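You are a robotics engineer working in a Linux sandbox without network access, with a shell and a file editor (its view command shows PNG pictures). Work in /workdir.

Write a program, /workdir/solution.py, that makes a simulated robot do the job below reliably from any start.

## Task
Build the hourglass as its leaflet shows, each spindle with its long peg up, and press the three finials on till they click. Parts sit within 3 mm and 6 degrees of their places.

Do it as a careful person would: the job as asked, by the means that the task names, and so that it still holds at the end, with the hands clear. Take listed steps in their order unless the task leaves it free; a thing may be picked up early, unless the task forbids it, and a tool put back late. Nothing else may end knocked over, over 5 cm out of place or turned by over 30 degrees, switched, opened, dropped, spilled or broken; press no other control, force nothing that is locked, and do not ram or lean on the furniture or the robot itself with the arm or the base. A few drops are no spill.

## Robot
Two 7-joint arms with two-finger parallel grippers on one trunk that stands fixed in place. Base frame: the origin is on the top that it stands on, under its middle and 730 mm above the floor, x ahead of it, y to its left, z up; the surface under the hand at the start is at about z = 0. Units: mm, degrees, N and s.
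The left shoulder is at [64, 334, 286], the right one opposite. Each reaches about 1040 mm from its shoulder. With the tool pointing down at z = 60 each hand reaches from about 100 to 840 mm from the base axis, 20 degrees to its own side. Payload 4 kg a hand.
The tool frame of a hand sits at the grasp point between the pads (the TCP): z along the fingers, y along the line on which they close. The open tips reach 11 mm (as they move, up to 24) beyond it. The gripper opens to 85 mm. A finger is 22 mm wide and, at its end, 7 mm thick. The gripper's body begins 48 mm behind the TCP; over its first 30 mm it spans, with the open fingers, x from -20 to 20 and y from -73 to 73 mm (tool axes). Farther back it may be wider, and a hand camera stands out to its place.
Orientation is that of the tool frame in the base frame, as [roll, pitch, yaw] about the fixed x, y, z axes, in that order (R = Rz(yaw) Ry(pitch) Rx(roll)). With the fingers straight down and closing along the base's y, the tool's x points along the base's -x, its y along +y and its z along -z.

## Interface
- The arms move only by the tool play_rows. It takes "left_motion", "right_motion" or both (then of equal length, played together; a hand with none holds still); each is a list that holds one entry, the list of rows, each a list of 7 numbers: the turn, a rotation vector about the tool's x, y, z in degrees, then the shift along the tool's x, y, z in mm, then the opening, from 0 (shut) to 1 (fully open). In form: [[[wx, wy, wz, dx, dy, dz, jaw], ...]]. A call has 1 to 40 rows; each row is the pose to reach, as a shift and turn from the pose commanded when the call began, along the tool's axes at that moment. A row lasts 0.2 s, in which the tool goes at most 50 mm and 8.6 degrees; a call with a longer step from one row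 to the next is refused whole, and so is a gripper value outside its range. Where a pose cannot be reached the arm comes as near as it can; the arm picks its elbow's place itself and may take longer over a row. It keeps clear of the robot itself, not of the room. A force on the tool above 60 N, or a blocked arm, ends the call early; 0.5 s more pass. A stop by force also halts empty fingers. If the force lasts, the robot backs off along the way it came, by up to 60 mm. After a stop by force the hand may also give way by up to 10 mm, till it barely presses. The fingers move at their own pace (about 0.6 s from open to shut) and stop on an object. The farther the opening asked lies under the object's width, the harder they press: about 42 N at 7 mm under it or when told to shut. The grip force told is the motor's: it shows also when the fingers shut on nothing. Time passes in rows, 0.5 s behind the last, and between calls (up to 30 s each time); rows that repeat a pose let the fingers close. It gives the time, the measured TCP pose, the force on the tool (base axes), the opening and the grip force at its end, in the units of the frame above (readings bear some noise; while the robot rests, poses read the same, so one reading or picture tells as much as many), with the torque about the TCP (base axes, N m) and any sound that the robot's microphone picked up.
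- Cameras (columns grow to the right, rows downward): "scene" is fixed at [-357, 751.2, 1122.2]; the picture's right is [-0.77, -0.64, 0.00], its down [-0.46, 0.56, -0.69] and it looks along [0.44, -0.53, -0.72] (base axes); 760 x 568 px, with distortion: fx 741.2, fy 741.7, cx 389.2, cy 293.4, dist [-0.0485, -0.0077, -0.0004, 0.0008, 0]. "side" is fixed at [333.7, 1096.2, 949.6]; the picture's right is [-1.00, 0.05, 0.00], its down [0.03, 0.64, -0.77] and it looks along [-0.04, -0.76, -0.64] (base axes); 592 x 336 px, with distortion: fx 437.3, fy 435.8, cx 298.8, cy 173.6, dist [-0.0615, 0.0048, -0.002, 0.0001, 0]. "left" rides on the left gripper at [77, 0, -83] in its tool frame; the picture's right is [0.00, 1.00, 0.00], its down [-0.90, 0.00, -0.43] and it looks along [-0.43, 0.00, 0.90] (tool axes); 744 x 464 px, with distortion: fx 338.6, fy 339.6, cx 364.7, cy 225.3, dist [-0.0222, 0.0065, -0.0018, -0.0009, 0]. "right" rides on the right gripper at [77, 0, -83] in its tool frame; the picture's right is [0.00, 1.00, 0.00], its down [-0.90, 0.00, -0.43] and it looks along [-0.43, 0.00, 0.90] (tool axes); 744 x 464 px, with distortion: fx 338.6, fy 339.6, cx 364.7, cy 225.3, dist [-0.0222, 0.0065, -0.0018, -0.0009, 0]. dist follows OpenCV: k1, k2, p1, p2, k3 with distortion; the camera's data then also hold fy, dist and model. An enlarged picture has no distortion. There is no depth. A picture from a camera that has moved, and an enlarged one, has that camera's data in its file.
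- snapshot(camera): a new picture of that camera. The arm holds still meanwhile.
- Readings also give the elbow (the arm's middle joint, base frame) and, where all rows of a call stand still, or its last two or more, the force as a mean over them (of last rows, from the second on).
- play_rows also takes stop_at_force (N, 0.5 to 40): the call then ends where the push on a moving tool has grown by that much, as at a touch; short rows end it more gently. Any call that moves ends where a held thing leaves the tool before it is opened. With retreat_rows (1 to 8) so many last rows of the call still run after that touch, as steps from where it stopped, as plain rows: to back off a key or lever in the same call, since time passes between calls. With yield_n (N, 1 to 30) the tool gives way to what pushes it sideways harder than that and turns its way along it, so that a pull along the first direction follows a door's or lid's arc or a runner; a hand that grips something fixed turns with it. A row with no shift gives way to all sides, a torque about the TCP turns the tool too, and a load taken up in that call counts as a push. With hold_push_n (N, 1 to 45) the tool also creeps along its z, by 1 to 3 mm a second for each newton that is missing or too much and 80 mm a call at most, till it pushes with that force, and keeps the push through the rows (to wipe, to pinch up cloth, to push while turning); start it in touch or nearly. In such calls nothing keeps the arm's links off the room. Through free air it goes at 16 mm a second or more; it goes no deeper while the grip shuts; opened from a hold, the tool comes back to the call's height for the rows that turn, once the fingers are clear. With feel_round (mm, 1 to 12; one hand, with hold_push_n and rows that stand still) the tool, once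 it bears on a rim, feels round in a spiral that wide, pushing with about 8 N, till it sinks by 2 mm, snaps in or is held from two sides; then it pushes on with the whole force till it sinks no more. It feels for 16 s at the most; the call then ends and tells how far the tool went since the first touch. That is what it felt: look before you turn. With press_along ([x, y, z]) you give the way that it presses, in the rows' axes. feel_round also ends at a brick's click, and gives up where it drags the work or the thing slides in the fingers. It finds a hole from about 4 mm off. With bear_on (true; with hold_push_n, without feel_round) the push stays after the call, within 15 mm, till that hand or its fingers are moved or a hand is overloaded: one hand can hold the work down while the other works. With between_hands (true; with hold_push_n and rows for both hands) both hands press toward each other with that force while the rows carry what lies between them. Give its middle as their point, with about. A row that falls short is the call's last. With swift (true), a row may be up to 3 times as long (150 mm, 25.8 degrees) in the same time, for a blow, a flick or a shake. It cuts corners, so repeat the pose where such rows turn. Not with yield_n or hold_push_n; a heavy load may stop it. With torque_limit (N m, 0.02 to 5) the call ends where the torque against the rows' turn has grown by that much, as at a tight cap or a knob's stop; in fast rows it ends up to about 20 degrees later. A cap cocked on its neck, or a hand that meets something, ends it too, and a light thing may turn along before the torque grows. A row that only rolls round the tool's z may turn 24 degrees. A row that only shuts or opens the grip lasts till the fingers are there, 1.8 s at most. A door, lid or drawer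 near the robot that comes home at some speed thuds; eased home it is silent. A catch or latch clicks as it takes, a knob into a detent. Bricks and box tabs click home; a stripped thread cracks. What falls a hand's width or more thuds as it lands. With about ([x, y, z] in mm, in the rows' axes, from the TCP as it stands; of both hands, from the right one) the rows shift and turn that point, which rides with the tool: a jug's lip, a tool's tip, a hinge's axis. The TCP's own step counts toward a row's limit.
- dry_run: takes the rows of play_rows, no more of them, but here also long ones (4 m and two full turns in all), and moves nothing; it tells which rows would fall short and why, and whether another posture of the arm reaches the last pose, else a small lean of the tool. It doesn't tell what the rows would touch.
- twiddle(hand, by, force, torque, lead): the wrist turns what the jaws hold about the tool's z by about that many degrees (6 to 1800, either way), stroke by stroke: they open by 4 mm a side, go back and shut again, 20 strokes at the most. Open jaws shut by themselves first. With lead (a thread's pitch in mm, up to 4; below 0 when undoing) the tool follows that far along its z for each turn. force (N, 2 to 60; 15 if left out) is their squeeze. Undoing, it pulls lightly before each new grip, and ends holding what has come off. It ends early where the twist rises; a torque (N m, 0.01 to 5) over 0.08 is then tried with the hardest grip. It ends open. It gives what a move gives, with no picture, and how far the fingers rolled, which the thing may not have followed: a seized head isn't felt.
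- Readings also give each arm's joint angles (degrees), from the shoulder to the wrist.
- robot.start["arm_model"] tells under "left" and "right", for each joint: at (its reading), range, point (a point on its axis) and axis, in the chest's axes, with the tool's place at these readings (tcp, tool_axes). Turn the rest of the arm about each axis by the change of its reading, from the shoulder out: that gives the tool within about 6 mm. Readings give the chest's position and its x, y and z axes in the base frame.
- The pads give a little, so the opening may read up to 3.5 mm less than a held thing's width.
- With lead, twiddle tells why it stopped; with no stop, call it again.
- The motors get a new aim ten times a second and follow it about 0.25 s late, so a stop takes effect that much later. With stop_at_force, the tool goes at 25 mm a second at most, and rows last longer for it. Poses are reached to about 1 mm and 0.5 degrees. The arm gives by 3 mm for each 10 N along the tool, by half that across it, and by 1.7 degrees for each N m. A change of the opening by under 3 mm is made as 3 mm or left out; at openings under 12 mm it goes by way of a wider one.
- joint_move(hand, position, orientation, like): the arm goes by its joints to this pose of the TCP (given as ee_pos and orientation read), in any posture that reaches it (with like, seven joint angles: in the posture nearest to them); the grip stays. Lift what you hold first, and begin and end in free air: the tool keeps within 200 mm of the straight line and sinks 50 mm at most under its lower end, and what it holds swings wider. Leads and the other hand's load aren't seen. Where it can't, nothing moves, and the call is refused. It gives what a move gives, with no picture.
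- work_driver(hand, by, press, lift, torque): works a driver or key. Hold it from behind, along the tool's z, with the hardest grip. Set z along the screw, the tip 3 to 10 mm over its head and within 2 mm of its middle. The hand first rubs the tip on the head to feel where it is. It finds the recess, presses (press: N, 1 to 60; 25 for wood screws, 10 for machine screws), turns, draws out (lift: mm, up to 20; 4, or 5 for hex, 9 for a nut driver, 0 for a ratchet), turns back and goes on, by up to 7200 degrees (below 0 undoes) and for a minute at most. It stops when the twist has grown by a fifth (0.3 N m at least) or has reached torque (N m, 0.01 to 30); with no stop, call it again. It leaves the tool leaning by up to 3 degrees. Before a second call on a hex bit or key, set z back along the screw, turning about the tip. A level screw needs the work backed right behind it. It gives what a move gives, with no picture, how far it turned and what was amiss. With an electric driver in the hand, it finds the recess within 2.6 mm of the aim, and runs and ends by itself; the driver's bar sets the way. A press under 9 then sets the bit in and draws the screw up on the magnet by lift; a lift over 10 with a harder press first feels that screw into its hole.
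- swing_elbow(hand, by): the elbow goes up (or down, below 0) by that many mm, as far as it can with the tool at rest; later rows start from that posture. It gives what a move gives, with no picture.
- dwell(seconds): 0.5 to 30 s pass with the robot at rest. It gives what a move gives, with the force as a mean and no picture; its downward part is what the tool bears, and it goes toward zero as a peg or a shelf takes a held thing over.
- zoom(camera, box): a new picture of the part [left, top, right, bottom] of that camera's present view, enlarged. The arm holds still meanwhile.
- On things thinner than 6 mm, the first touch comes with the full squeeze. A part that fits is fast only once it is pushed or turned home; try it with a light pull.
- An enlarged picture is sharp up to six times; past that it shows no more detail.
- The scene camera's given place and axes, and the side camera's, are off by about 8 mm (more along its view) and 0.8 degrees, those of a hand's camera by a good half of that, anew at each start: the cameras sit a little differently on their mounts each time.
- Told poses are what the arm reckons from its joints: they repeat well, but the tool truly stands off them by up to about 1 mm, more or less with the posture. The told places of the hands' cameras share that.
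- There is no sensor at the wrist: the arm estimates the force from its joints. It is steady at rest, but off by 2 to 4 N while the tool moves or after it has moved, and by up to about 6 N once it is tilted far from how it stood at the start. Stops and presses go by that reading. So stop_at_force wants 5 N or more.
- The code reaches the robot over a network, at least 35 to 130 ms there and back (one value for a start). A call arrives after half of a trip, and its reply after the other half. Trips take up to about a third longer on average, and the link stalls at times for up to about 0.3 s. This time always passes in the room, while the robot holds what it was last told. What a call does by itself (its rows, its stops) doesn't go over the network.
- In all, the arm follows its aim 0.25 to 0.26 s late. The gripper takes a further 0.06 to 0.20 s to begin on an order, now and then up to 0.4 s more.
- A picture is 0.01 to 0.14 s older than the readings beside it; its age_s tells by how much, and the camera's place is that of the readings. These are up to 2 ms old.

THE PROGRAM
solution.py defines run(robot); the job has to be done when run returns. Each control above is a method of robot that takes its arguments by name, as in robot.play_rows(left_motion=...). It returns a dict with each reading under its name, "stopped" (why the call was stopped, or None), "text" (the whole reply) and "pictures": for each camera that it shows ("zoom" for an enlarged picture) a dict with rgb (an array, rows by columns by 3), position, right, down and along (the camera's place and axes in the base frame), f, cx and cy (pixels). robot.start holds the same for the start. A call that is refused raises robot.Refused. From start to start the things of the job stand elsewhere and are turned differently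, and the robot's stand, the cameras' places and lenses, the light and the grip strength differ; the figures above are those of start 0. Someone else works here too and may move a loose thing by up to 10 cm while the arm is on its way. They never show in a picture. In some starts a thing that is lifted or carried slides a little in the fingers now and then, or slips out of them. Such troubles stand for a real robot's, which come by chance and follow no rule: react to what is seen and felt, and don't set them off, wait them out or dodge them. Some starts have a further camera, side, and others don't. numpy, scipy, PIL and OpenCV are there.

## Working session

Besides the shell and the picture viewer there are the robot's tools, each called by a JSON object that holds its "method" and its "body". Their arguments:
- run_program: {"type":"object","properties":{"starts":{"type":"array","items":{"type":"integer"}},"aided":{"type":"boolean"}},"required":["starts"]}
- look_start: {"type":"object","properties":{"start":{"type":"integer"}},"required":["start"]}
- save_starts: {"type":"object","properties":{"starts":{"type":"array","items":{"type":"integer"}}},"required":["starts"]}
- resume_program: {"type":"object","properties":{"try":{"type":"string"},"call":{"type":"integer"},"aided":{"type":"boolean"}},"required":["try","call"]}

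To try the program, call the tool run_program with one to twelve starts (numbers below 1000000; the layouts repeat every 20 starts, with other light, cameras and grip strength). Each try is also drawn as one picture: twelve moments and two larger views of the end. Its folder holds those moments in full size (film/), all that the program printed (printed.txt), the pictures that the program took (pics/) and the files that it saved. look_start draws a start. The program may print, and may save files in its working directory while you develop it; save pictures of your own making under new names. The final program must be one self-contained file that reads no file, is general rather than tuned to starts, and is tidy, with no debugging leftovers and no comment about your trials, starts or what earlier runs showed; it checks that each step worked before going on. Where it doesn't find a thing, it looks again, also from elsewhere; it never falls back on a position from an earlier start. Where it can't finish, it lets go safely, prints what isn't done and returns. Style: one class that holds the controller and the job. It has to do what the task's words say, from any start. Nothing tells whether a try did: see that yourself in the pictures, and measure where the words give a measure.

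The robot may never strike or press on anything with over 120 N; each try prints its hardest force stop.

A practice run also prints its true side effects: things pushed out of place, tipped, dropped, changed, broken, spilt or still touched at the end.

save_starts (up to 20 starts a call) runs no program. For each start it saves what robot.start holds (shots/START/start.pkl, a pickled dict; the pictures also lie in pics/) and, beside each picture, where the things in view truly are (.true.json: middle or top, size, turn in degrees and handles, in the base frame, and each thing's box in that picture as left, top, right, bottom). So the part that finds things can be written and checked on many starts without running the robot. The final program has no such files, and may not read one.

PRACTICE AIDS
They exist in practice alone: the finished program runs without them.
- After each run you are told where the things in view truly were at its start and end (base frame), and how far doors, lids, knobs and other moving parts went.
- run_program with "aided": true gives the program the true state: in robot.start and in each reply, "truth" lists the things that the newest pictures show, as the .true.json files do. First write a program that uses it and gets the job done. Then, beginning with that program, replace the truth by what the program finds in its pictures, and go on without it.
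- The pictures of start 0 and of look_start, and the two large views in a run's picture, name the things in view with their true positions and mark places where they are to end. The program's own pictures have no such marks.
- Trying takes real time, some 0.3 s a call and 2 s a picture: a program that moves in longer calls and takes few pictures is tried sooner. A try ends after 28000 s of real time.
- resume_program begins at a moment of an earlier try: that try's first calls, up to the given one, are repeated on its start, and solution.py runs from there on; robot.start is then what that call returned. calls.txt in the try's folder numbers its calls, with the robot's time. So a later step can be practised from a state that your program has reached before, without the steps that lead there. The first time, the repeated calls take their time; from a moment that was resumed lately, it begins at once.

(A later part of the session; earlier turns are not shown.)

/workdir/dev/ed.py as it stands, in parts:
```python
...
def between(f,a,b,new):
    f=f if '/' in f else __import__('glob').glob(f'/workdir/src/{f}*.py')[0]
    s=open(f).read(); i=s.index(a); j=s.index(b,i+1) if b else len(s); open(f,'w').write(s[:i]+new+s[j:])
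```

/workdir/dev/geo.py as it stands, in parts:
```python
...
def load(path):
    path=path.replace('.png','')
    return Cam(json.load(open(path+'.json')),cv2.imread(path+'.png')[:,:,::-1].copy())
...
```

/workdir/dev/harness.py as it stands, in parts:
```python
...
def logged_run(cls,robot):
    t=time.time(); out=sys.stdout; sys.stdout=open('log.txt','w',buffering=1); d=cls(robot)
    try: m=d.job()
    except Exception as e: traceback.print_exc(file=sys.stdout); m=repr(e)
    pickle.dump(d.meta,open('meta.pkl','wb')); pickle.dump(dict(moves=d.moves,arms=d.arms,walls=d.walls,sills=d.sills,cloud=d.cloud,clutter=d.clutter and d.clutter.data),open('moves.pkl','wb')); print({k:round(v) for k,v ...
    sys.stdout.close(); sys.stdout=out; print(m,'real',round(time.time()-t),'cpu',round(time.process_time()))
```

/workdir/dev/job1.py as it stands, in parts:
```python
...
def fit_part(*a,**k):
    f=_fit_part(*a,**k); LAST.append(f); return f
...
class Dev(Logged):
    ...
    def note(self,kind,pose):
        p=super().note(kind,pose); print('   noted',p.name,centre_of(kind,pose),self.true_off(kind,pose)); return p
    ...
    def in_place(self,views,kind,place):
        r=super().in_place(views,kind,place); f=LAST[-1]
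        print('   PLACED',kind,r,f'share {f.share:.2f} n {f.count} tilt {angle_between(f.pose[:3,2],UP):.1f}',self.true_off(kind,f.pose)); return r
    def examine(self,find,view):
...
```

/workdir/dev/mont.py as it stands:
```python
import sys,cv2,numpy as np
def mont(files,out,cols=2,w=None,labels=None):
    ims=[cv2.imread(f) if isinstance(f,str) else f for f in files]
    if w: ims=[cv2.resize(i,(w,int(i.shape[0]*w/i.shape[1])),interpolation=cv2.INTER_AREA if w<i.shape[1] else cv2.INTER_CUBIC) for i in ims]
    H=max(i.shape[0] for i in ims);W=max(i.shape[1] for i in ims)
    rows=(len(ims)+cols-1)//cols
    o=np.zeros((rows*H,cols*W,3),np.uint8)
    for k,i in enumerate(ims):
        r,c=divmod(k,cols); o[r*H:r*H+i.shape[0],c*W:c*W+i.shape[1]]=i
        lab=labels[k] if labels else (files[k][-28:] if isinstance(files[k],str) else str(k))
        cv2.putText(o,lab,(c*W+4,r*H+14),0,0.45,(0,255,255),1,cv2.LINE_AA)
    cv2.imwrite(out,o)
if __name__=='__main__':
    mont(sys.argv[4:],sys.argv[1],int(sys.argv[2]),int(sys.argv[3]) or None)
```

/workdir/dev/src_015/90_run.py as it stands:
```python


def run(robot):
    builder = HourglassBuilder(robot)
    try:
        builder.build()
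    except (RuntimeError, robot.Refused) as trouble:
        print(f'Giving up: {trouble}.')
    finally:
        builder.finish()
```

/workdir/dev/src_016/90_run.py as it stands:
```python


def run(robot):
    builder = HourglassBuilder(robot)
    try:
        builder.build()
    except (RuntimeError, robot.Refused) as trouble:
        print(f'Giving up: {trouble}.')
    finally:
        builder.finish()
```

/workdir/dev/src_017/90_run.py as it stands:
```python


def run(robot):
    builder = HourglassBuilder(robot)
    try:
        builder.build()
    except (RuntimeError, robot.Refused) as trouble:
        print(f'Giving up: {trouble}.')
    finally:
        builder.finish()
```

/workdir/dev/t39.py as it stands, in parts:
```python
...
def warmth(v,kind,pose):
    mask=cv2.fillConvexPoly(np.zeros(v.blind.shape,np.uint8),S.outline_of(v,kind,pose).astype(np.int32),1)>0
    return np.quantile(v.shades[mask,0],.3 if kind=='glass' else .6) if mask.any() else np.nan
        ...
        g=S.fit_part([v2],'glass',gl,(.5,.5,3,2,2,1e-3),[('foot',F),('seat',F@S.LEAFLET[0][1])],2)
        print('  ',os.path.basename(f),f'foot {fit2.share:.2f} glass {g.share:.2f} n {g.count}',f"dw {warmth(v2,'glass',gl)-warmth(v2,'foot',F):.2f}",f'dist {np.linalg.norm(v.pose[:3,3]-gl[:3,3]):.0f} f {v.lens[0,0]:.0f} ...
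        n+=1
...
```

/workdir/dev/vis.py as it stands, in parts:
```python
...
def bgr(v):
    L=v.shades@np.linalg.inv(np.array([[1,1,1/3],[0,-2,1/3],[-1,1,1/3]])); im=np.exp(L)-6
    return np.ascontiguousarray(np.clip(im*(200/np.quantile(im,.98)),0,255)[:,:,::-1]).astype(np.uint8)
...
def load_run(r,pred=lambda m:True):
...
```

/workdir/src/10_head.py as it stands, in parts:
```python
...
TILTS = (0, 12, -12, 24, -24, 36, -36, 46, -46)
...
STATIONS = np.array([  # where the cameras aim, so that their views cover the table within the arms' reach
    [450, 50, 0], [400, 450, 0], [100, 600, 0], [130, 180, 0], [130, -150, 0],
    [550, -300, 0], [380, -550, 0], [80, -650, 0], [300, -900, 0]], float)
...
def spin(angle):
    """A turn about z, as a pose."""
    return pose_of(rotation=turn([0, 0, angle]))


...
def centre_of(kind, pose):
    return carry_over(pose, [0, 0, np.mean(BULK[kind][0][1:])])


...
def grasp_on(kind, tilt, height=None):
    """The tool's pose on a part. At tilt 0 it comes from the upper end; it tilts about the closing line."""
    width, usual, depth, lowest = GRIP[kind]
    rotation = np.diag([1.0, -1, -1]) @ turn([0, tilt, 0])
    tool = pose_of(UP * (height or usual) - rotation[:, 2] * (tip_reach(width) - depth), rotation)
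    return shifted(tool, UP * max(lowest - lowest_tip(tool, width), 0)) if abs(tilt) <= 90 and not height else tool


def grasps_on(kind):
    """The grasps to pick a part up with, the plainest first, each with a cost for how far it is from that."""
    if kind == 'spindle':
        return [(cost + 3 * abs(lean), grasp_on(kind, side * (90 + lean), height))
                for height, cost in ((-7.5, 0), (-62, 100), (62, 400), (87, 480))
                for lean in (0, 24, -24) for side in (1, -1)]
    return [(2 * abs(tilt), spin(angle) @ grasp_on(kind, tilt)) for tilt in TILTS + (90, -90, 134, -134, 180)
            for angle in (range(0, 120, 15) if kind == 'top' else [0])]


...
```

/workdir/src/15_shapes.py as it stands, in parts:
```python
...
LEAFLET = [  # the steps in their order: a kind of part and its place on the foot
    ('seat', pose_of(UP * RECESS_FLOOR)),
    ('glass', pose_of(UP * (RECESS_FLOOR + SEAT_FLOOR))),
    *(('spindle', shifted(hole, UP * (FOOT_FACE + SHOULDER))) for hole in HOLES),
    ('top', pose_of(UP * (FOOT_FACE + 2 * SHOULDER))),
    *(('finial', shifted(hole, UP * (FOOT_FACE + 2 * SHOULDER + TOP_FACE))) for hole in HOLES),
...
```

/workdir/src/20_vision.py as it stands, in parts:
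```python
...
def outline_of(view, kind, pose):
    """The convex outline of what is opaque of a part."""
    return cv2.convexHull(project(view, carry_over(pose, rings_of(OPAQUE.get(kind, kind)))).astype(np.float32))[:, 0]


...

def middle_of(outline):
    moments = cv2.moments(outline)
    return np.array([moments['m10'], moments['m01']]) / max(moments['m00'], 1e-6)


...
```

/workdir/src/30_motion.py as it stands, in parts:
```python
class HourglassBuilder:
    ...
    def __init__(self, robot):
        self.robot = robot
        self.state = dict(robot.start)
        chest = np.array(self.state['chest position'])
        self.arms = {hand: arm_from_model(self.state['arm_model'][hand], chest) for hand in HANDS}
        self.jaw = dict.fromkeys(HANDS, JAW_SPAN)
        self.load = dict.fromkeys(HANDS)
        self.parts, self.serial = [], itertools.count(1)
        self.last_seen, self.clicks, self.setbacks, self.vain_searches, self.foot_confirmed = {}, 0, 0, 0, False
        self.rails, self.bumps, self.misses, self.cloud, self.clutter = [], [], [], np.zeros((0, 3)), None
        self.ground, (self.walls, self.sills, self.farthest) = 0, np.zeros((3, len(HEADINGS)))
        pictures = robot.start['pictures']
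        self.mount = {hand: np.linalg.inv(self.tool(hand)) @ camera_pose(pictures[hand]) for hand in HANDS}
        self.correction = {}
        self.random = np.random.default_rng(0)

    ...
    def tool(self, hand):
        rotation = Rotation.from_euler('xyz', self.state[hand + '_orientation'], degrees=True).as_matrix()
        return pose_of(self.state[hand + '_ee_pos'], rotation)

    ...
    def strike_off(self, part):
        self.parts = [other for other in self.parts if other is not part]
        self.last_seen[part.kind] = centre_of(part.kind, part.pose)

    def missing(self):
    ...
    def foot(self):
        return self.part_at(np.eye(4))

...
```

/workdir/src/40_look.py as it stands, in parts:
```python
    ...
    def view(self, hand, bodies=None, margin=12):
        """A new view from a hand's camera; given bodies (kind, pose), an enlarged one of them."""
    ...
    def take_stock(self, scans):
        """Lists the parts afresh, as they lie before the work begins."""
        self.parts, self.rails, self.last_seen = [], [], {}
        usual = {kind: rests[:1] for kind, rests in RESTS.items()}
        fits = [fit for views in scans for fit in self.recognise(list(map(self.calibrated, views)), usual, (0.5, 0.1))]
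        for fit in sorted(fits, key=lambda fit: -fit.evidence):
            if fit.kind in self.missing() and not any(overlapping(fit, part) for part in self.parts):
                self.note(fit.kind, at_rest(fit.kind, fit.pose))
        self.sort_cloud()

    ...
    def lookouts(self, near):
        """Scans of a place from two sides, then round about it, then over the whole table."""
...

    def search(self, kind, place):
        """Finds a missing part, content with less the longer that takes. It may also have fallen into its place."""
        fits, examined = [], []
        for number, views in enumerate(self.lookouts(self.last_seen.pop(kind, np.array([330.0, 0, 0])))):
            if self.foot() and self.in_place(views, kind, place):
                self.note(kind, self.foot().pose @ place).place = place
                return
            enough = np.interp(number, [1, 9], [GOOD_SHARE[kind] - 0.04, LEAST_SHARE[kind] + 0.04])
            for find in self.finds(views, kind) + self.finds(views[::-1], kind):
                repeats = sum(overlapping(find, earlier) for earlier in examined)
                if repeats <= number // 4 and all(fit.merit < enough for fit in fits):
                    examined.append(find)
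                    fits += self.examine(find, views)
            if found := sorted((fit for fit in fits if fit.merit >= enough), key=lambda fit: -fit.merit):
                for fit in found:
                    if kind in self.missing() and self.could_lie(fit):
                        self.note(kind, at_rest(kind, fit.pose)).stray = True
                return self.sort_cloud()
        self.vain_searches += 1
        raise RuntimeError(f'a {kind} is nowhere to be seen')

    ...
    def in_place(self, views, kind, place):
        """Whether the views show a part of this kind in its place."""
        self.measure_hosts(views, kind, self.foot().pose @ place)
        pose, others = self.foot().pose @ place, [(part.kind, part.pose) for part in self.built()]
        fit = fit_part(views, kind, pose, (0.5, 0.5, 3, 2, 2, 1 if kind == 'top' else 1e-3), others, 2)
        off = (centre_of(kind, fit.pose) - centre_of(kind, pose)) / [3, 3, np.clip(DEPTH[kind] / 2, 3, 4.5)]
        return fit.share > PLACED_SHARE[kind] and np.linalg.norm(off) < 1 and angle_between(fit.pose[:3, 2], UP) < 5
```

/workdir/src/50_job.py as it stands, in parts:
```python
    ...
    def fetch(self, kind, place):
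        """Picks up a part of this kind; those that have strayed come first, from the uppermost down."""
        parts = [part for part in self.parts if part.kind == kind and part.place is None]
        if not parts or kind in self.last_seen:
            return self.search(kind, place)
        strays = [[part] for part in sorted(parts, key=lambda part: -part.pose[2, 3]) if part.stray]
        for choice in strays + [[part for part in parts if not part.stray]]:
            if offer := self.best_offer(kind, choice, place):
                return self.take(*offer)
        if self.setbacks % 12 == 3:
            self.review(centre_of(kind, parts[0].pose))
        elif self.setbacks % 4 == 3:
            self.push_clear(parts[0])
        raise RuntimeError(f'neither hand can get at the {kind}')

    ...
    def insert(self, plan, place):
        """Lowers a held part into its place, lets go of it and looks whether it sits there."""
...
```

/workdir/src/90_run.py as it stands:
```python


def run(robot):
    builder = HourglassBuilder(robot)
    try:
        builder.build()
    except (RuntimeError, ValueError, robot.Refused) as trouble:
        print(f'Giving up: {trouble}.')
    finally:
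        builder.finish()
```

```bash
cd /workdir; cp -r src dev/src_034; python - <<'EOF'
import sys; sys.path.insert(0,'/workdir/dev'); from ed import *
sub('20','''def middle_of(outline):''','''def shows_sand(view, glass, foot):
    """Whether a view is much cooler where the sand of a glass would be than on the wooden foot, given their poses."""
    blank = np.zeros(view.blind.shape, np.uint8)
    sand, wood = (view.shades[cv2.fillConvexPoly(blank.copy(), outline_of(view, *body).astype(np.int32), 1) > 0, 0]
                  for body in (('glass', glass), ('foot', foot)))
    return sand.size > 0 and wood.size > 0 and np.quantile(sand, 0.3) < np.quantile(wood, 0.6) - 0.25


def middle_of(outline):''')
sub('30','''        self.parts, self.serial = [], itertools.count(1)
        self.last_seen, self.clicks, self.setbacks, self.vain_searches, self.foot_confirmed = {}, 0, 0, 0, False
''','''        self.parts, self.serial, self.lost, self.last_seen = [], itertools.count(1), set(), {}
        self.clicks, self.setbacks, self.vain_searches, self.foot_confirmed = 0, 0, 0, False
''')
sub('30','''        self.last_seen[part.kind] = centre_of(part.kind, part.pose)
''','''        self.lost.add(part.kind)
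        self.last_seen[part.kind] = centre_of(part.kind, part.pose)
''')
sub('40','''self.parts, self.rails, self.last_seen = [], [], {}''','''self.parts, self.rails, self.lost, self.last_seen = [], [], set(), {}''')
sub('40','''        fits, examined = [], []
        for number, views in enumerate(self.lookouts(self.last_seen.pop(kind, np.array([330.0, 0, 0])))):
            if self.foot() and self.in_place(views, kind, place):
''','''        self.lost.discard(kind)
        fits, examined = [], []
        for number, views in enumerate(self.lookouts(self.last_seen.get(kind, STATIONS[0]))):
            if self.fallen_in(views, kind, place):
''')
sub('40','''    def search(self, kind, place):''','''    def fallen_in(self, views, kind, place):
        """Whether a part that was lost right over its place sits in it, in a scan and then in an enlarged view."""
        if not self.foot() or kind not in self.last_seen:
            return False
        pose = self.foot().pose @ place
        return (np.linalg.norm((self.last_seen[kind] - pose[:3, 3])[:2]) < 100 and self.in_place(views, kind, place)
                and self.in_place([self.view(views[0].hand, [(kind, pose)], 45)], kind, place))

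    def search(self, kind, place):''')
sub('40','''        fit = fit_part(views, kind, pose, (0.5, 0.5, 3, 2, 2, 1 if kind == 'top' else 1e-3), others, 2)
''','''        if kind == 'glass' and not any(shows_sand(view, pose, self.foot().pose) for view in views):
            return False
        fit = fit_part(views, kind, pose, (0.5, 0.5, 3, 2, 2, 1 if kind == 'top' else 1e-3), others, 2)
''')
sub('50','''if not parts or kind in self.last_seen:''','''if not parts or kind in self.lost:''')
sub('dev/job1.py','''r=super().in_place(views,kind,place); f=LAST[-1]
''','''del LAST[:]; r=super().in_place(views,kind,place)
        if not LAST: print('   PLACED',kind,r,'no sand'); return r
        f=LAST[-1]
''')
EOF
cat > dev/job5.py <<'EOF'


class Resumed:
    def __init__(s,robot,start): s.robot=robot; s.start=start
    def __getattr__(s,k): return getattr(s.robot,k)
class Again(Dev):
    def __init__(self,robot):
        super().__init__(Resumed(robot,pickle.load(open('/workdir/shots/115/start.pkl','rb')))); self.state.update(robot.start)
    def survey(self):
        lost=self.tool('left')[:3,3]-[0,0,90]
        super().survey()
        self.parts=[p for p in self.parts if p.kind not in('seat','glass')]
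        self.note('seat',self.foot().pose@LEAFLET[0][1]).place=LEAFLET[0][1]
        self.lost.add('glass'); self.last_seen['glass']=lost; print('lost at',lost)
def run(robot): logged_run(Again,robot)
EOF
cat dev/build.sh; grep -n "last_seen" src/*; sed -n 185,200p runs/034_start115/calls.txt; cat runs/034_start115/pics/222_left.json
```

```text
#!/bin/bash
cd /workdir; cat src/[1-8]*.py "$@" > solution.py
src/30_motion.py:15:        self.parts, self.serial, self.lost, self.last_seen = [], itertools.count(1), set(), {}
src/30_motion.py:74:        self.last_seen[part.kind] = centre_of(part.kind, part.pose)
src/40_look.py:172:        self.parts, self.rails, self.lost, self.last_seen = [], [], set(), {}
src/40_look.py:267:        if not self.foot() or kind not in self.last_seen:
src/40_look.py:270:        return (np.linalg.norm((self.last_seen[kind] - pose[:3, 3])[:2]) < 100 and self.in_place(views, kind, place)
src/40_look.py:277:        for number, views in enumerate(self.lookouts(self.last_seen.get(kind, STATIONS[0]))):
185 330.1 s play_rows
186 330.2 s zoom
187 338.1 s joint_move
188 340.1 s joint_move
189 341.9 s joint_move
190 343.1 s joint_move
191 344.2 s play_rows
192 344.3 s snapshot
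193 345.3 s play_rows
194 348.1 s play_rows
195 348.8 s play_rows
196 351.2 s play_rows
197 352.9 s play_rows
198 354.8 s play_rows
199 358.2 s play_rows
200 361.8 s joint_move
{"position": [168.0, -125.3, 232.5], "right": [0.688, 0.7257, 0.0003], "down": [0.4715, -0.4474, 0.76], "along": [0.5516, -0.5227, -0.6499], "f": 338.6, "cx": 364.7, "cy": 225.3, "fy": 339.6, "dist": [-0.0222, 0.0065, -0.0018, -0.0009, 0], "model": "radial", "age_s": 0.03}
```

```bash
cd /workdir; dev/build.sh dev/harness.py dev/job1.py dev/job5.py; python -c "import solution"; awk 'length>120' src/*.py
```

```text
(no output)
```

{"method": "resume_program", "body": {"try": "034_start115", "call": 199}}

```text
start 115: the program ran to its end; ended at 961 s after 219 calls; force stops 0; side effects: none; picture: runs/037_start115/film.png
truly, at the start (base frame, mm): hourglass foot middle [493.0, -1.0, 11.0], turned 69.0 degrees; cork seat middle [116.0, -144.0, 7.0], turned 31.0 degrees; sand glass middle [243.0, -197.0, 72.0], turned -143.0 degrees; knobbed hourglass top middle [196.0, -348.0, 16.0], turned -164.0 degrees; turned spindle middle [318.0, 251.0, 21.0], turned -92.0 degrees; turned spindle middle [316.0, 201.0, 21.0], turned -92.0 degrees; turned spindle middle [314.0, 151.0, 21.0], turned -92.0 degrees; acorn finial middle [177.0, 195.0, 13.0], turned -126.0 degrees; acorn finial middle [197.0, -119.0, 13.0], turned 29.0 degrees; acorn finial middle [342.0, -51.0, 13.0], turned -86.0 degrees; hourglass leaflet middle [469.0, -347.0, 133.0], turned -81.0 degrees; spindle cradle middle [308.0, 201.0, 9.0], turned -92.0 degrees
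truly, at the end (base frame, mm): hourglass foot middle [493.0, -1.0, 11.0], turned 69.0 degrees; cork seat middle [493.0, -2.0, 24.0], turned 83.0 degrees; sand glass middle [171.0, -254.0, 27.0], turned -52.0 degrees; knobbed hourglass top middle [196.0, -348.0, 16.0], turned -164.0 degrees; turned spindle middle [318.0, 251.0, 21.0], turned -92.0 degrees; turned spindle middle [316.0, 201.0, 21.0], turned -92.0 degrees; turned spindle middle [314.0, 151.0, 21.0], turned -92.0 degrees; acorn finial middle [177.0, 195.0, 13.0], turned -126.0 degrees; acorn finial middle [197.0, -119.0, 13.0], turned 29.0 degrees; acorn finial middle [342.0, -51.0, 13.0], turned -86.0 degrees; hourglass leaflet middle [469.0, -347.0, 133.0], turned -81.0 degrees; centring plug middle [230.0, 625.0, 13.0], turned -90.0 degrees; turned bowl middle [385.0, 620.0, 28.0], turned -90.0 degrees
undone ['glass', 'spindle', 'spindle', 'spindle', 'top', 'finial', 'finial', 'finial'] sim 961 calls 219 setbacks 24 real 621 cpu 284
```

```bash
cd /workdir; grep -v '^  #' runs/037_start115/log.txt | cut -c1-170 | head -150
```

```text
> park left
> park left
> park left
> park right
   noted foot 1 [490.22   2.48  11.  ] untold
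   noted spindle 2 [302.07 154.97  21.  ] untold
   noted spindle 3 [302.81 209.34  21.  ] untold
   noted top 4 [ 199.21 -344.72    8.  ] untold
   noted spindle 5 [303.89 252.77  21.  ] untold
   noted finial 6 [342.31 -42.8   12.5 ] untold
   noted finial 7 [ 191.56 -111.     12.5 ] untold
   noted finial 8 [172.55 190.62  12.5 ] untold
> calibrate left
   PART spindle shares 0.77 0.31 0.77 0.32 0.24 moved [ 7.62 -7.58  0.  ] untold
   PART spindle shares 0.74 0.34 0.75 0.76 0.35 0.35 0.27 moved [-7.7   9.33  0.  ] untold
   PART spindle shares 0.74 0.30 0.73 0.32 0.27 0.27 0.43 moved [ 6.47 -0.3   0.  ] untold
   PART spindle shares 0.79 0.78 0.37 0.36 0.75 0.39 0.79 moved [ 0.49 -0.68  0.  ] untold
   camera spindle 0.79 [  0.95  -3.59 -10.09   0.02  -0.15   0.12]
> calibrate right
   PART top shares 0.82 0.21 moved [-3.64 -9.4   0.  ] untold
   PART top shares 0.78 0.33 moved [-4.53  7.22  0.  ] untold
   PART top shares 0.79 0.34 moved [6.11 3.96 0.  ] untold
   PART top shares 0.80 0.44 moved [ 5.14 -6.66  0.  ] untold
   camera foot 0.52 [ 3.67 -0.87 -4.45  0.48 -0.26  0.24]
   camera top 0.78 [ 2.28 -4.45 -0.48  0.1   0.11  0.24]
   noted foot 9 [494.23  -0.41  11.  ] untold
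   noted spindle 10 [306.56 153.56  21.  ] untold
   noted top 11 [ 195.95 -349.38    8.  ] untold
   noted spindle 12 [308.4  203.57  21.  ] untold
   noted spindle 13 [309.76 251.68  21.  ] untold
   noted finial 14 [344.59 -50.25  12.5 ] untold
   noted finial 15 [ 198.51 -118.59   12.5 ] untold
   noted finial 16 [177.37 196.68  12.5 ] untold
   noted seat 17 [494.23  -0.41  24.  ] untold
lost at [ 242.9 -196.1  139.7]
> fetch glass
> search glass
> park left
> park right
   EXAMINE glass [ 173.93 -254.73   33.55] share 0.55
      merit 0.66 [ 172.51 -254.54   26.39] untold
      merit 0.61 [ 172.46 -254.55   26.  ] untold
   noted glass 18 [ 172.51 -254.54   27.  ] untold
> fetch glass
Setback: neither hand can get at the glass.
> fetch glass
Setback: neither hand can get at the glass.
> fetch glass
Setback: neither hand can get at the glass.
> fetch glass
> review 
Setback: neither hand can get at the glass.
> fetch glass
Setback: neither hand can get at the glass.
> fetch glass
Setback: neither hand can get at the glass.
> fetch glass
Setback: neither hand can get at the glass.
> fetch glass
> push_clear glass 18
Setback: neither hand can get at the glass.
> fetch glass
> search glass
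> park left
> park right
   EXAMINE glass [ 173.46 -252.4    33.31] share 0.49
      merit 0.64 [ 172.04 -253.74   26.49] untold
      merit 0.60 [ 171.95 -253.76   26.21] untold
   noted glass 19 [ 172.04 -253.74   27.  ] untold
> fetch glass
Setback: neither hand can get at the glass.
> fetch glass
Setback: neither hand can get at the glass.
> fetch glass
Setback: neither hand can get at the glass.
> fetch glass
> push_clear glass 19
Setback: neither hand can get at the glass.
> fetch glass
> search glass
> park left
> park right
   EXAMINE glass [ 172.98 -253.73   36.19] share 0.39
      merit 0.64 [ 171.97 -254.57   25.93] untold
      merit 0.61 [ 171.92 -254.6    25.57] untold
   noted glass 20 [ 171.97 -254.57   27.  ] untold
> fetch glass
Setback: neither hand can get at the glass.
> fetch glass
Setback: neither hand can get at the glass.
> fetch glass
Setback: neither hand can get at the glass.
> fetch glass
> review 
Setback: neither hand can get at the glass.
> fetch glass
Setback: neither hand can get at the glass.
> fetch glass
Setback: neither hand can get at the glass.
> fetch glass
Setback: neither hand can get at the glass.
> fetch glass
> push_clear glass 20
Setback: neither hand can get at the glass.
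> fetch glass
> search glass
> park left
> park right
   EXAMINE glass [ 176.23 -255.58   38.  ] share 0.39
      merit 0.61 [ 171.85 -253.95   25.98] untold
      merit 0.54 [ 171.88 -254.22   26.26] untold
      merit 0.50 [ 171.76 -254.08   25.69] untold
      merit 0.39 [ 174.14 -255.36   36.63] untold
   noted glass 21 [ 171.85 -253.95   27.  ] untold
> fetch glass
Setback: neither hand can get at the glass.
> fetch glass
Setback: neither hand can get at the glass.
> fetch glass
Setback: neither hand can get at the glass.
> fetch glass
> push_clear glass 21
Setback: neither hand can get at the glass.
> park right
Not done: glass, spindle, spindle, spindle, top, finial, finial, finial.
{'play_rows': 44, 'joint_move': 238, 'snapshot': 46, 'zoom': 7}
```

View /workdir/runs/037_start115/film.png

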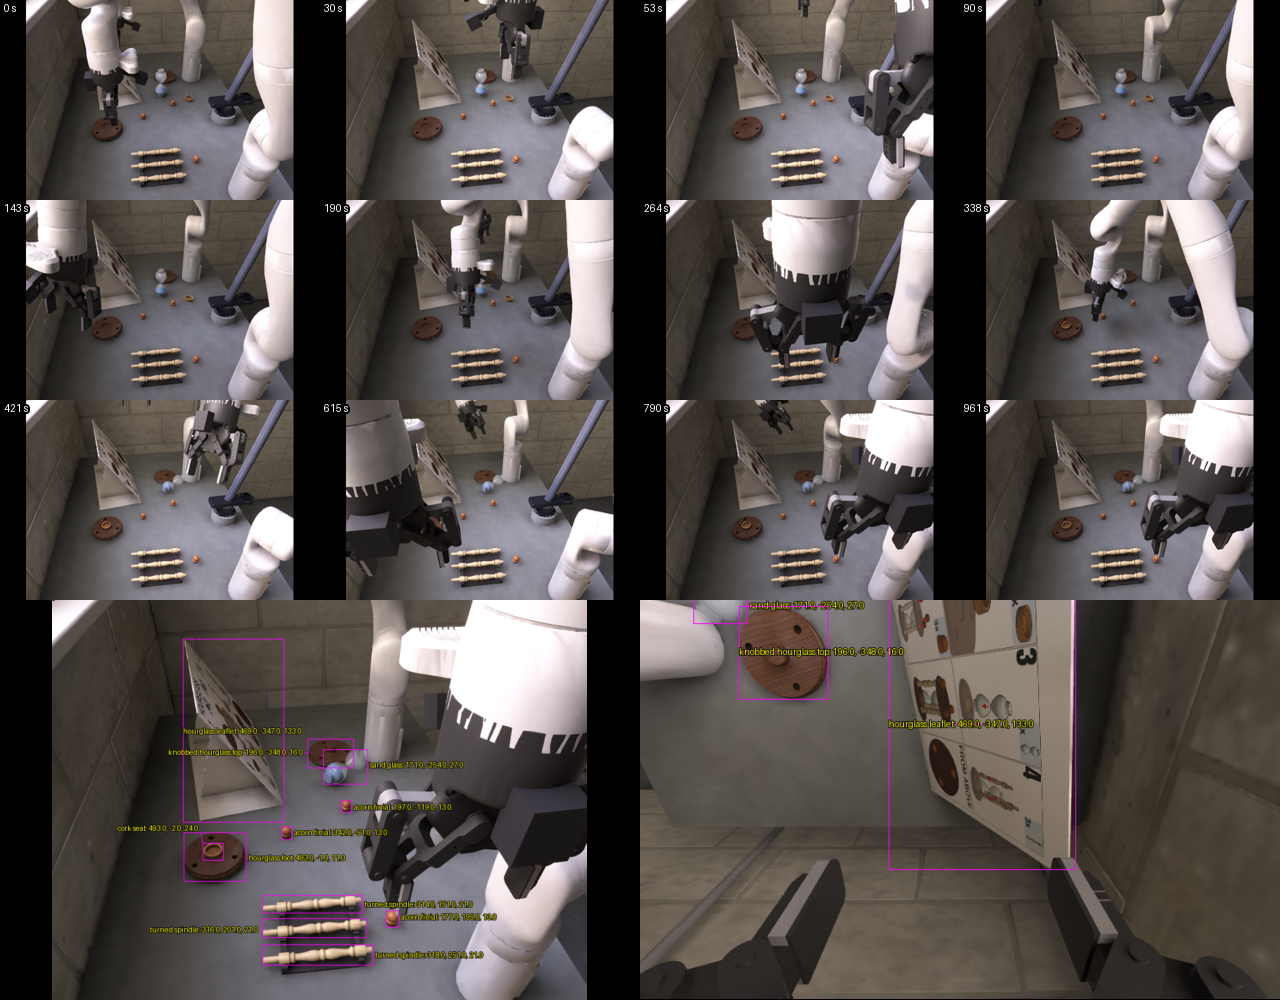

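```bash
cd /workdir; python - <<'EOF'
import sys; sys.path.insert(0,'/workdir/dev'); from ed import *
sub('10','''    return [(2 * abs(tilt), spin(angle) @ grasp_on(kind, tilt)) for tilt in TILTS + (90, -90, 134, -134, 180)
            for angle in (range(0, 120, 15) if kind == 'top' else [0])]
''','''    usual = [(2 * abs(tilt), spin(angle) @ grasp_on(kind, tilt)) for tilt in TILTS + (90, -90, 134, -134, 180)
             for angle in (range(0, 120, 15) if kind == 'top' else [0])]
    by_lower_bulb = [(400 + 2 * abs(lean), grasp_on(kind, side * (90 + lean), 32))
                     for lean in (0, 22, -22, 44) for side in (1, -1) if kind == 'glass']
    return usual + by_lower_bulb
''')
EOF
dev/build.sh dev/harness.py dev/job1.py dev/job5.py; python -c "import solution"; awk 'length>120' src/*.py
```

```text
(no output)
```

{"method": "resume_program", "body": {"try": "034_start115", "call": 199}}

```text
start 115: the program ran to its end; ended at 1257 s after 467 calls; force stops 0; side effects: none; picture: runs/038_start115/film.png
truly, at the start (base frame, mm): hourglass foot middle [493.0, -1.0, 11.0], turned 69.0 degrees; cork seat middle [116.0, -144.0, 7.0], turned 31.0 degrees; sand glass middle [243.0, -197.0, 72.0], turned -143.0 degrees; knobbed hourglass top middle [196.0, -348.0, 16.0], turned -164.0 degrees; turned spindle middle [318.0, 251.0, 21.0], turned -92.0 degrees; turned spindle middle [316.0, 201.0, 21.0], turned -92.0 degrees; turned spindle middle [314.0, 151.0, 21.0], turned -92.0 degrees; acorn finial middle [177.0, 195.0, 13.0], turned -126.0 degrees; acorn finial middle [197.0, -119.0, 13.0], turned 29.0 degrees; acorn finial middle [342.0, -51.0, 13.0], turned -86.0 degrees; hourglass leaflet middle [469.0, -347.0, 133.0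], turned -81.0 degrees; spindle cradle middle [308.0, 201.0, 9.0], turned -92.0 degrees
truly, at the end (base frame, mm): hourglass foot middle [493.0, -1.0, 11.0], turned 69.0 degrees; cork seat middle [493.0, -1.0, 24.0], turned 81.0 degrees; sand glass middle [494.0, -1.0, 94.0], turned 3.0 degrees; knobbed hourglass top middle [493.0, -1.0, 178.0], turned -171.0 degrees; turned spindle middle [499.0, -45.0, 100.0], turned 84.0 degrees; turned spindle middle [451.0, 15.0, 100.0], turned 159.0 degrees; turned spindle middle [528.0, 27.0, 100.0], turned 53.0 degrees; acorn finial middle [499.0, -45.0, 191.0], turned 99.0 degrees; acorn finial middle [451.0, 15.0, 191.0], turned 113.0 degrees; acorn finial middle [528.0, 27.0, 191.0], turned 113.0 degrees; hourglass leaflet middle [469.0, -347.0, 133.0], turned -81.0 degrees
undone [] sim 1257 calls 466 setbacks 2 real 791 cpu 199
```

```bash
cd /workdir; grep -v '^  #' runs/038_start115/log.txt | cut -c1-170 | sed -n 33,100p
```

```text
   noted finial 16 [177.48 195.55  12.5 ] untold
   noted seat 17 [493.47  -0.25  24.  ] untold
lost at [ 242.9 -196.1  139.7]
> fetch glass
> search glass
> park left
> park right
   EXAMINE glass [ 750.42 -475.61   26.45] share 0.40
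   EXAMINE glass [ 724.37 -514.23   73.34] share 0.39
      merit 0.33 [ 727.41 -516.51   72.13] untold
      merit 0.18 [ 722.89 -514.21   79.37] untold
   EXAMINE glass [ 175.81 -257.96   26.09] share 0.43
      merit 0.56 [ 171.54 -254.59   26.18] untold
      merit 0.52 [ 171.52 -254.59   26.04] untold
   noted glass 18 [ 171.54 -254.59   27.  ] untold
> fetch glass
> take left glass 18
> park right
   PART glass shares 0.54 0.21 0.21 0.22 0.20 0.20 0.21 0.20 0.16 0.19 0.21 0.54 moved [-0.05  0.52  0.  ] untold
   lowered, left [-0.06  0.22  0.63]
> set_down left
   LOAD glass share 0.61 best 0.61 n 442 moved [-0.04 -0.18  0.15] 0.1 untold
   lowered, left [ 0.15  0.11 -0.1 ]
> fetch glass
> take left glass 18
   PART glass shares 0.50 0.19 0.20 0.17 0.17 0.16 0.17 0.15 0.14 0.17 0.18 0.17 moved [-0.11 13.79  0.  ] untold
Setback: things have shifted since the move was planned.
> fetch glass
> take left glass 18
   PART glass shares 0.50 0.17 0.18 0.17 0.16 0.17 0.17 0.14 0.13 0.16 0.16 0.50 moved [0.15 0.09 0.  ] untold
   lowered, left [ 0.56  0.2  -0.33]
> set_down left
   LOAD glass share 0.64 best 0.64 n 439 moved [0.58 0.06 0.02] 0.4 untold
   lowered, left [ 0.41 -0.61  0.04]
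> fetch glass
> take left glass 18
   PART glass shares 0.48 0.20 0.20 0.17 0.18 0.17 0.12 0.19 0.17 0.19 0.15 0.49 moved [0.25 1.8  0.  ] untold
   lowered, left [ 0.05  0.65 -0.16]
> set_down left
   LOAD glass share 0.61 best 0.61 n 433 moved [0.53 0.03 0.43] 0.3 untold
   lowered, left [-0.56 -0.7  -0.51]
> fetch glass
> take left glass 18
   PART glass shares 0.36 0.26 0.18 0.18 0.20 0.18 0.18 0.15 0.17 0.16 0.21 0.50 moved [-0.19 -1.41 -0.  ] untold
   lowered, left [-0.02 -0.36 -0.43]
> insert left
   LOAD glass share 0.73 best 0.73 n 558 moved [-0.25 -0.12  0.52] 0.9 untold
   HOSTS glass True share 0.74/0.74 n 435 fits 1 moved [-0.47 -1.54  0.29] 0.3 untold
   lowered, left [ 0.75  0.05 -0.35]
   HOSTS glass True share 0.64/0.64 n 78 fits 1 moved [-0.23  0.17 -0.22] -0.1 untold
   PLACED glass False no sand
Setback: the glass is not seen in its place.
> fetch glass
> search glass
> park left
> park right
   HOSTS glass True share 0.66/0.66 n 1604 fits 1 moved [-0.19  0.14 -0.13] -0.3 untold
   PLACED glass True share 0.62 n 1698 tilt 0.4 untold
   HOSTS glass True share 0.57/0.57 n 529 fits 1 moved [-0.68 -0.39  0.24] 0.1 untold
   PLACED glass True share 0.65 n 584 tilt 0.2 untold
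   noted glass 19 [491.89  -1.88  94.19] untold
> fetch spindle
> take left spindle 10
   PART spindle shares 0.77 0.71 0.30 0.29 0.22 0.26 0.71 moved [-0.31 -0.53  0.  ] untold
   lowered, left [-0.11  0.49  0.13]
> hand_over left
   REFUSED joint_move it found no way there; nothing moved
   LOAD spindle share 0.73 best 0.73 n 607 moved [ 0.21 -0.19 -0.05] 0.1 untold
```

View /workdir/runs/038_start115/film.png

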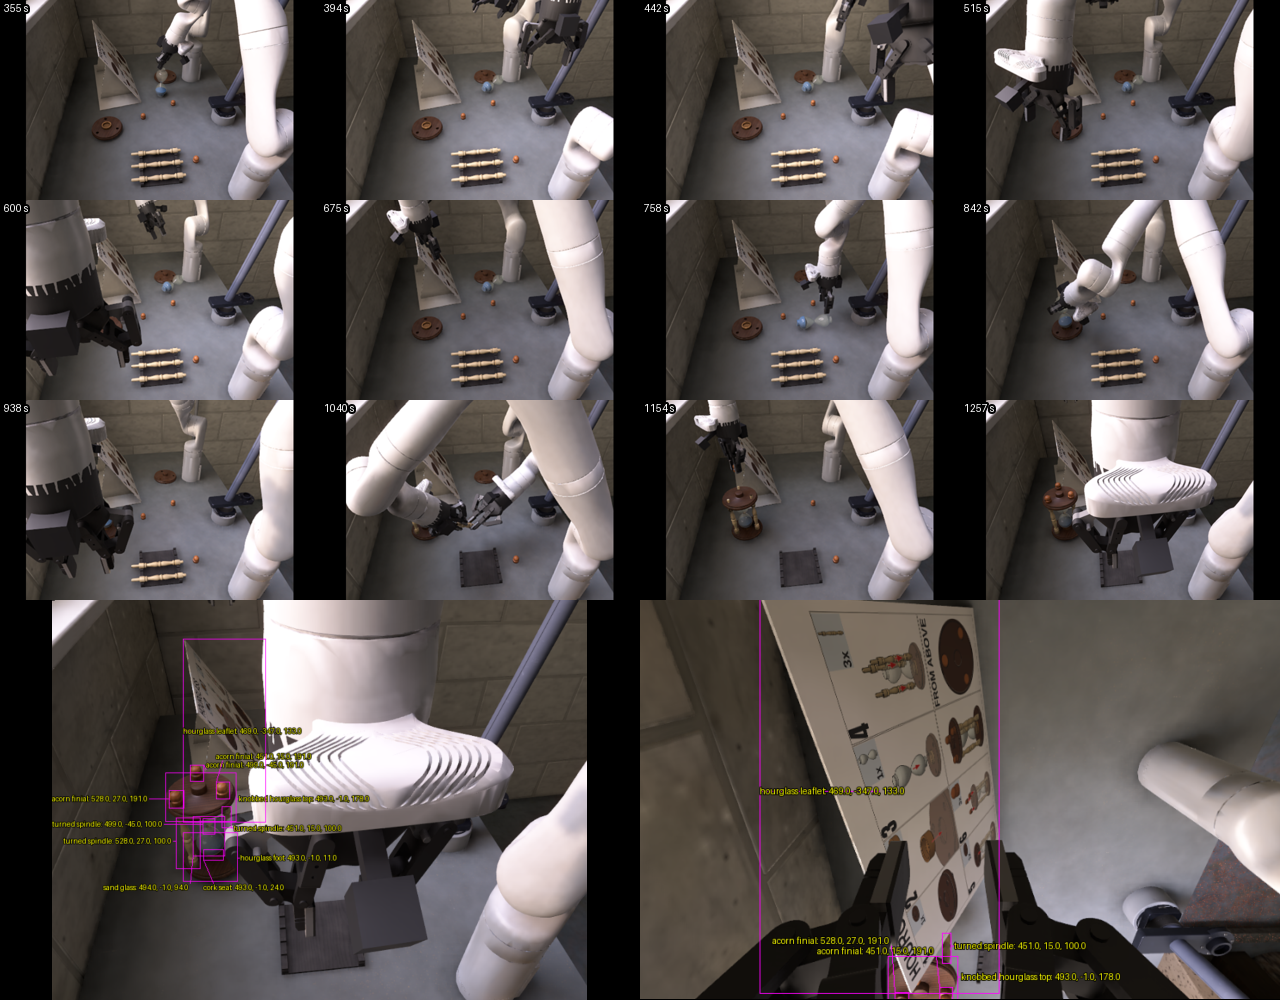

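```bash
cd /workdir; cat > dev/t40.py <<'EOF'
from vis import *
vs=load_run('runs/038_start115',lambda m:m['tag']=='insert')[:3]
ims=[]
for v in vs:
    foot=next(p for k,p,b in v.m['parts'] if k=='foot'); gl=foot@S.LEAFLET[1][1]
    im=bgr(v)
    for k,p,c in (('glass',gl,(0,255,0)),('foot',foot,(0,0,255))):
        o=S.outline_of(v,k,p).astype(np.int32); cv2.polylines(im,[o],True,c,1)
        m=cv2.fillConvexPoly(np.zeros(v.blind.shape,np.uint8),o,1)>0
        print(v.file,k,m.sum(),np.quantile(v.shades[m,0],[.1,.3,.5,.6,.8,.9]) if m.any() else None)
    ims.append(im)
cv2.imwrite('v/sand.png',ims[2])
EOF
python dev/t40.py
```

```text
runs/038_start115/pics/482_zoom.png glass 8873 [-0.31  0.02  0.62  0.73  0.87  0.97]
runs/038_start115/pics/482_zoom.png foot 17458 [-0.1   0.47  0.62  0.68  0.8   0.92]
runs/038_start115/pics/483_zoom.png glass 47997 [-0.3  -0.02  0.64  0.73  0.88  0.98]
runs/038_start115/pics/483_zoom.png foot 98438 [-0.12  0.47  0.63  0.68  0.82  0.93]
runs/038_start115/pics/490_zoom.png glass 5625 [-0.48 -0.41 -0.36 -0.35 -0.31 -0.26]
runs/038_start115/pics/490_zoom.png foot 9231 [-0.45 -0.36 -0.3  -0.15  0.46  0.65]
```

View /workdir/v/sand.png

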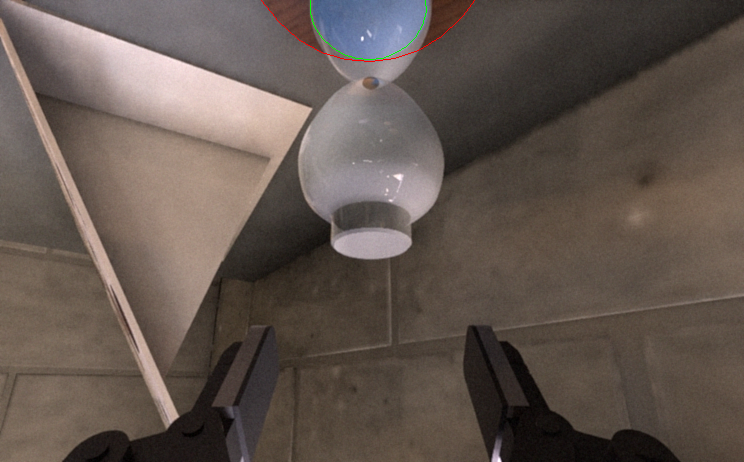

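```bash
cd /workdir; python - <<'EOF'
import sys; sys.path.insert(0,'/workdir/dev'); from ed import *
between('20','''    blank = np.zeros(view.blind.shape, np.uint8)''','''

def middle_of''','''    regions = np.zeros(view.blind.shape, np.uint8)
    for label, kind, pose in ((1, 'foot', foot), (2, 'glass', glass)):
        cv2.fillConvexPoly(regions, outline_of(view, kind, pose).astype(np.int32), label)
    wood, sand = (view.shades[regions == label, 0] for label in (1, 2))
    return wood.size > 0 and sand.size > 0 and np.quantile(sand, 0.3) < np.quantile(wood, 0.6) - 0.25
''')
s=open('dev/t39.py').read()
s=s.replace("""f"dw {warmth(v2,'glass',gl)-warmth(v2,'foot',F):.2f}",""","""f"dw {int(S.shows_sand(v2,gl,F))}",""")
open('dev/t39.py','w').write(s)
EOF
dev/build.sh src/90_run.py; cat >> dev/t40.py <<'EOF'
for v in vs:
    foot=next(p for k,p,b in v.m['parts'] if k=='foot'); print(v.file,S.shows_sand(v,foot@S.LEAFLET[1][1],foot))
EOF
python dev/t40.py | tail -3
export OMP_NUM_THREADS=1; timeout 550 python dev/t39.py 109 110 111 112 113 114 > /tmp/a.txt 2>&1 & timeout 550 python dev/t39.py 115 116 117 118 119 120 > /tmp/b.txt 2>&1; wait; cat /tmp/a.txt /tmp/b.txt | awk '{ if (NF<8) printf "\n%s: ",$1; else printf "%s:%s ", substr($1,1,5),$9 }'; sed -n '/^def shows_sand/,/^def middle/p' solution.py; awk 'length>120' solution.py; python -m pyflakes solution.py 2>&1 | head
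```

```text
runs/038_start115/pics/482_zoom.png True
runs/038_start115/pics/483_zoom.png True
runs/038_start115/pics/490_zoom.png True

109: 151_z:0 166_z:0 167_z:0 173_z:0 189_z:1 190_z:1 196_z:1 202_r:1 232_z:1 233_z:1 240_z:1 257_z:1 
110: 197_l:0 207_z:0 208_z:0 215_z:0 230_z:1 231_z:1 238_z:1 255_z:1 264_z:1 265_z:1 272_z:1 287_z:1 
111: 164_z:0 165_z:0 172_z:0 188_z:1 189_z:1 196_z:1 224_z:1 225_z:1 233_z:1 277_l:1 279_l:1 281_l:1 
112: 153_r:0 154_z:0 158_r:0 159_z:0 163_r:0 164_z:0 167_r:0 168_z:0 185_z:0 186_z:0 194_z:0 210_z:1 
113: 151_z:0 160_r:1 169_r:0 205_z:0 212_z:0 228_z:1 229_z:1 235_z:1 252_z:1 261_z:1 262_z:1 268_z:1 
114: 154_z:0 169_z:1 170_z:1 176_z:1 195_z:0 204_z:1 205_z:1 211_z:1 236_z:1 237_z:1 243_z:1 259_z:0 
115: 208_z:0 209_z:0 215_z:0 236_r:0 238_r:0 240_r:0 274_l:0 276_l:0 278_l:0 282_l:0 317_z:0 354_z:0 365_z:0 366_z:0 373_z:0 404_z:0 405_z:0 411_z:0 436_z:0 443_z:0 448_l:1 461_z:0 469_z:0 472_z:0 494_z:0 518_z:0 
116: 164_z:0 165_z:0 172_z:0 195_z:1 196_z:1 202_z:1 220_z:1 230_z:1 231_z:1 237_z:1 256_z:1 271_z:1 
117: 152_r:0 153_z:0 176_r:0 178_r:0 180_r:0 183_r:0 187_r:0 190_r:0 192_r:0 194_r:0 202_r:0 205_r:0 
118: 164_z:0 165_z:0 171_z:0 186_z:1 187_z:1 194_z:1 198_l:1 212_z:1 223_z:1 224_z:1 230_z:1 260_z:0 
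119: 155_r:0 164_r:0 179_z:0 180_z:0 186_z:0 190_r:1 203_z:1 204_z:1 210_z:1 230_z:1 243_z:1 244_z:1 
120: 167_z:0 168_z:0 174_z:0 190_z:1 191_z:1 197_z:1 225_z:1 226_z:1 232_z:1 263_z:1 264_z:1 270_z:1 def shows_sand(view, glass, foot):
    """Whether a view is much cooler where the sand of a glass would be than on the wooden foot, given their poses."""
    regions = np.zeros(view.blind.shape, np.uint8)
    for label, kind, pose in ((1, 'foot', foot), (2, 'glass', glass)):
        cv2.fillConvexPoly(regions, outline_of(view, kind, pose).astype(np.int32), label)
    wood, sand = (view.shades[regions == label, 0] for label in (1, 2))
    return wood.size > 0 and sand.size > 0 and np.quantile(sand, 0.3) < np.quantile(wood, 0.6) - 0.25


def middle_of(outline):
python3.13: No module named pyflakes
```

```bash
cd /workdir; cp solution.py dev/final_039.py
```

```text
(no output)
```

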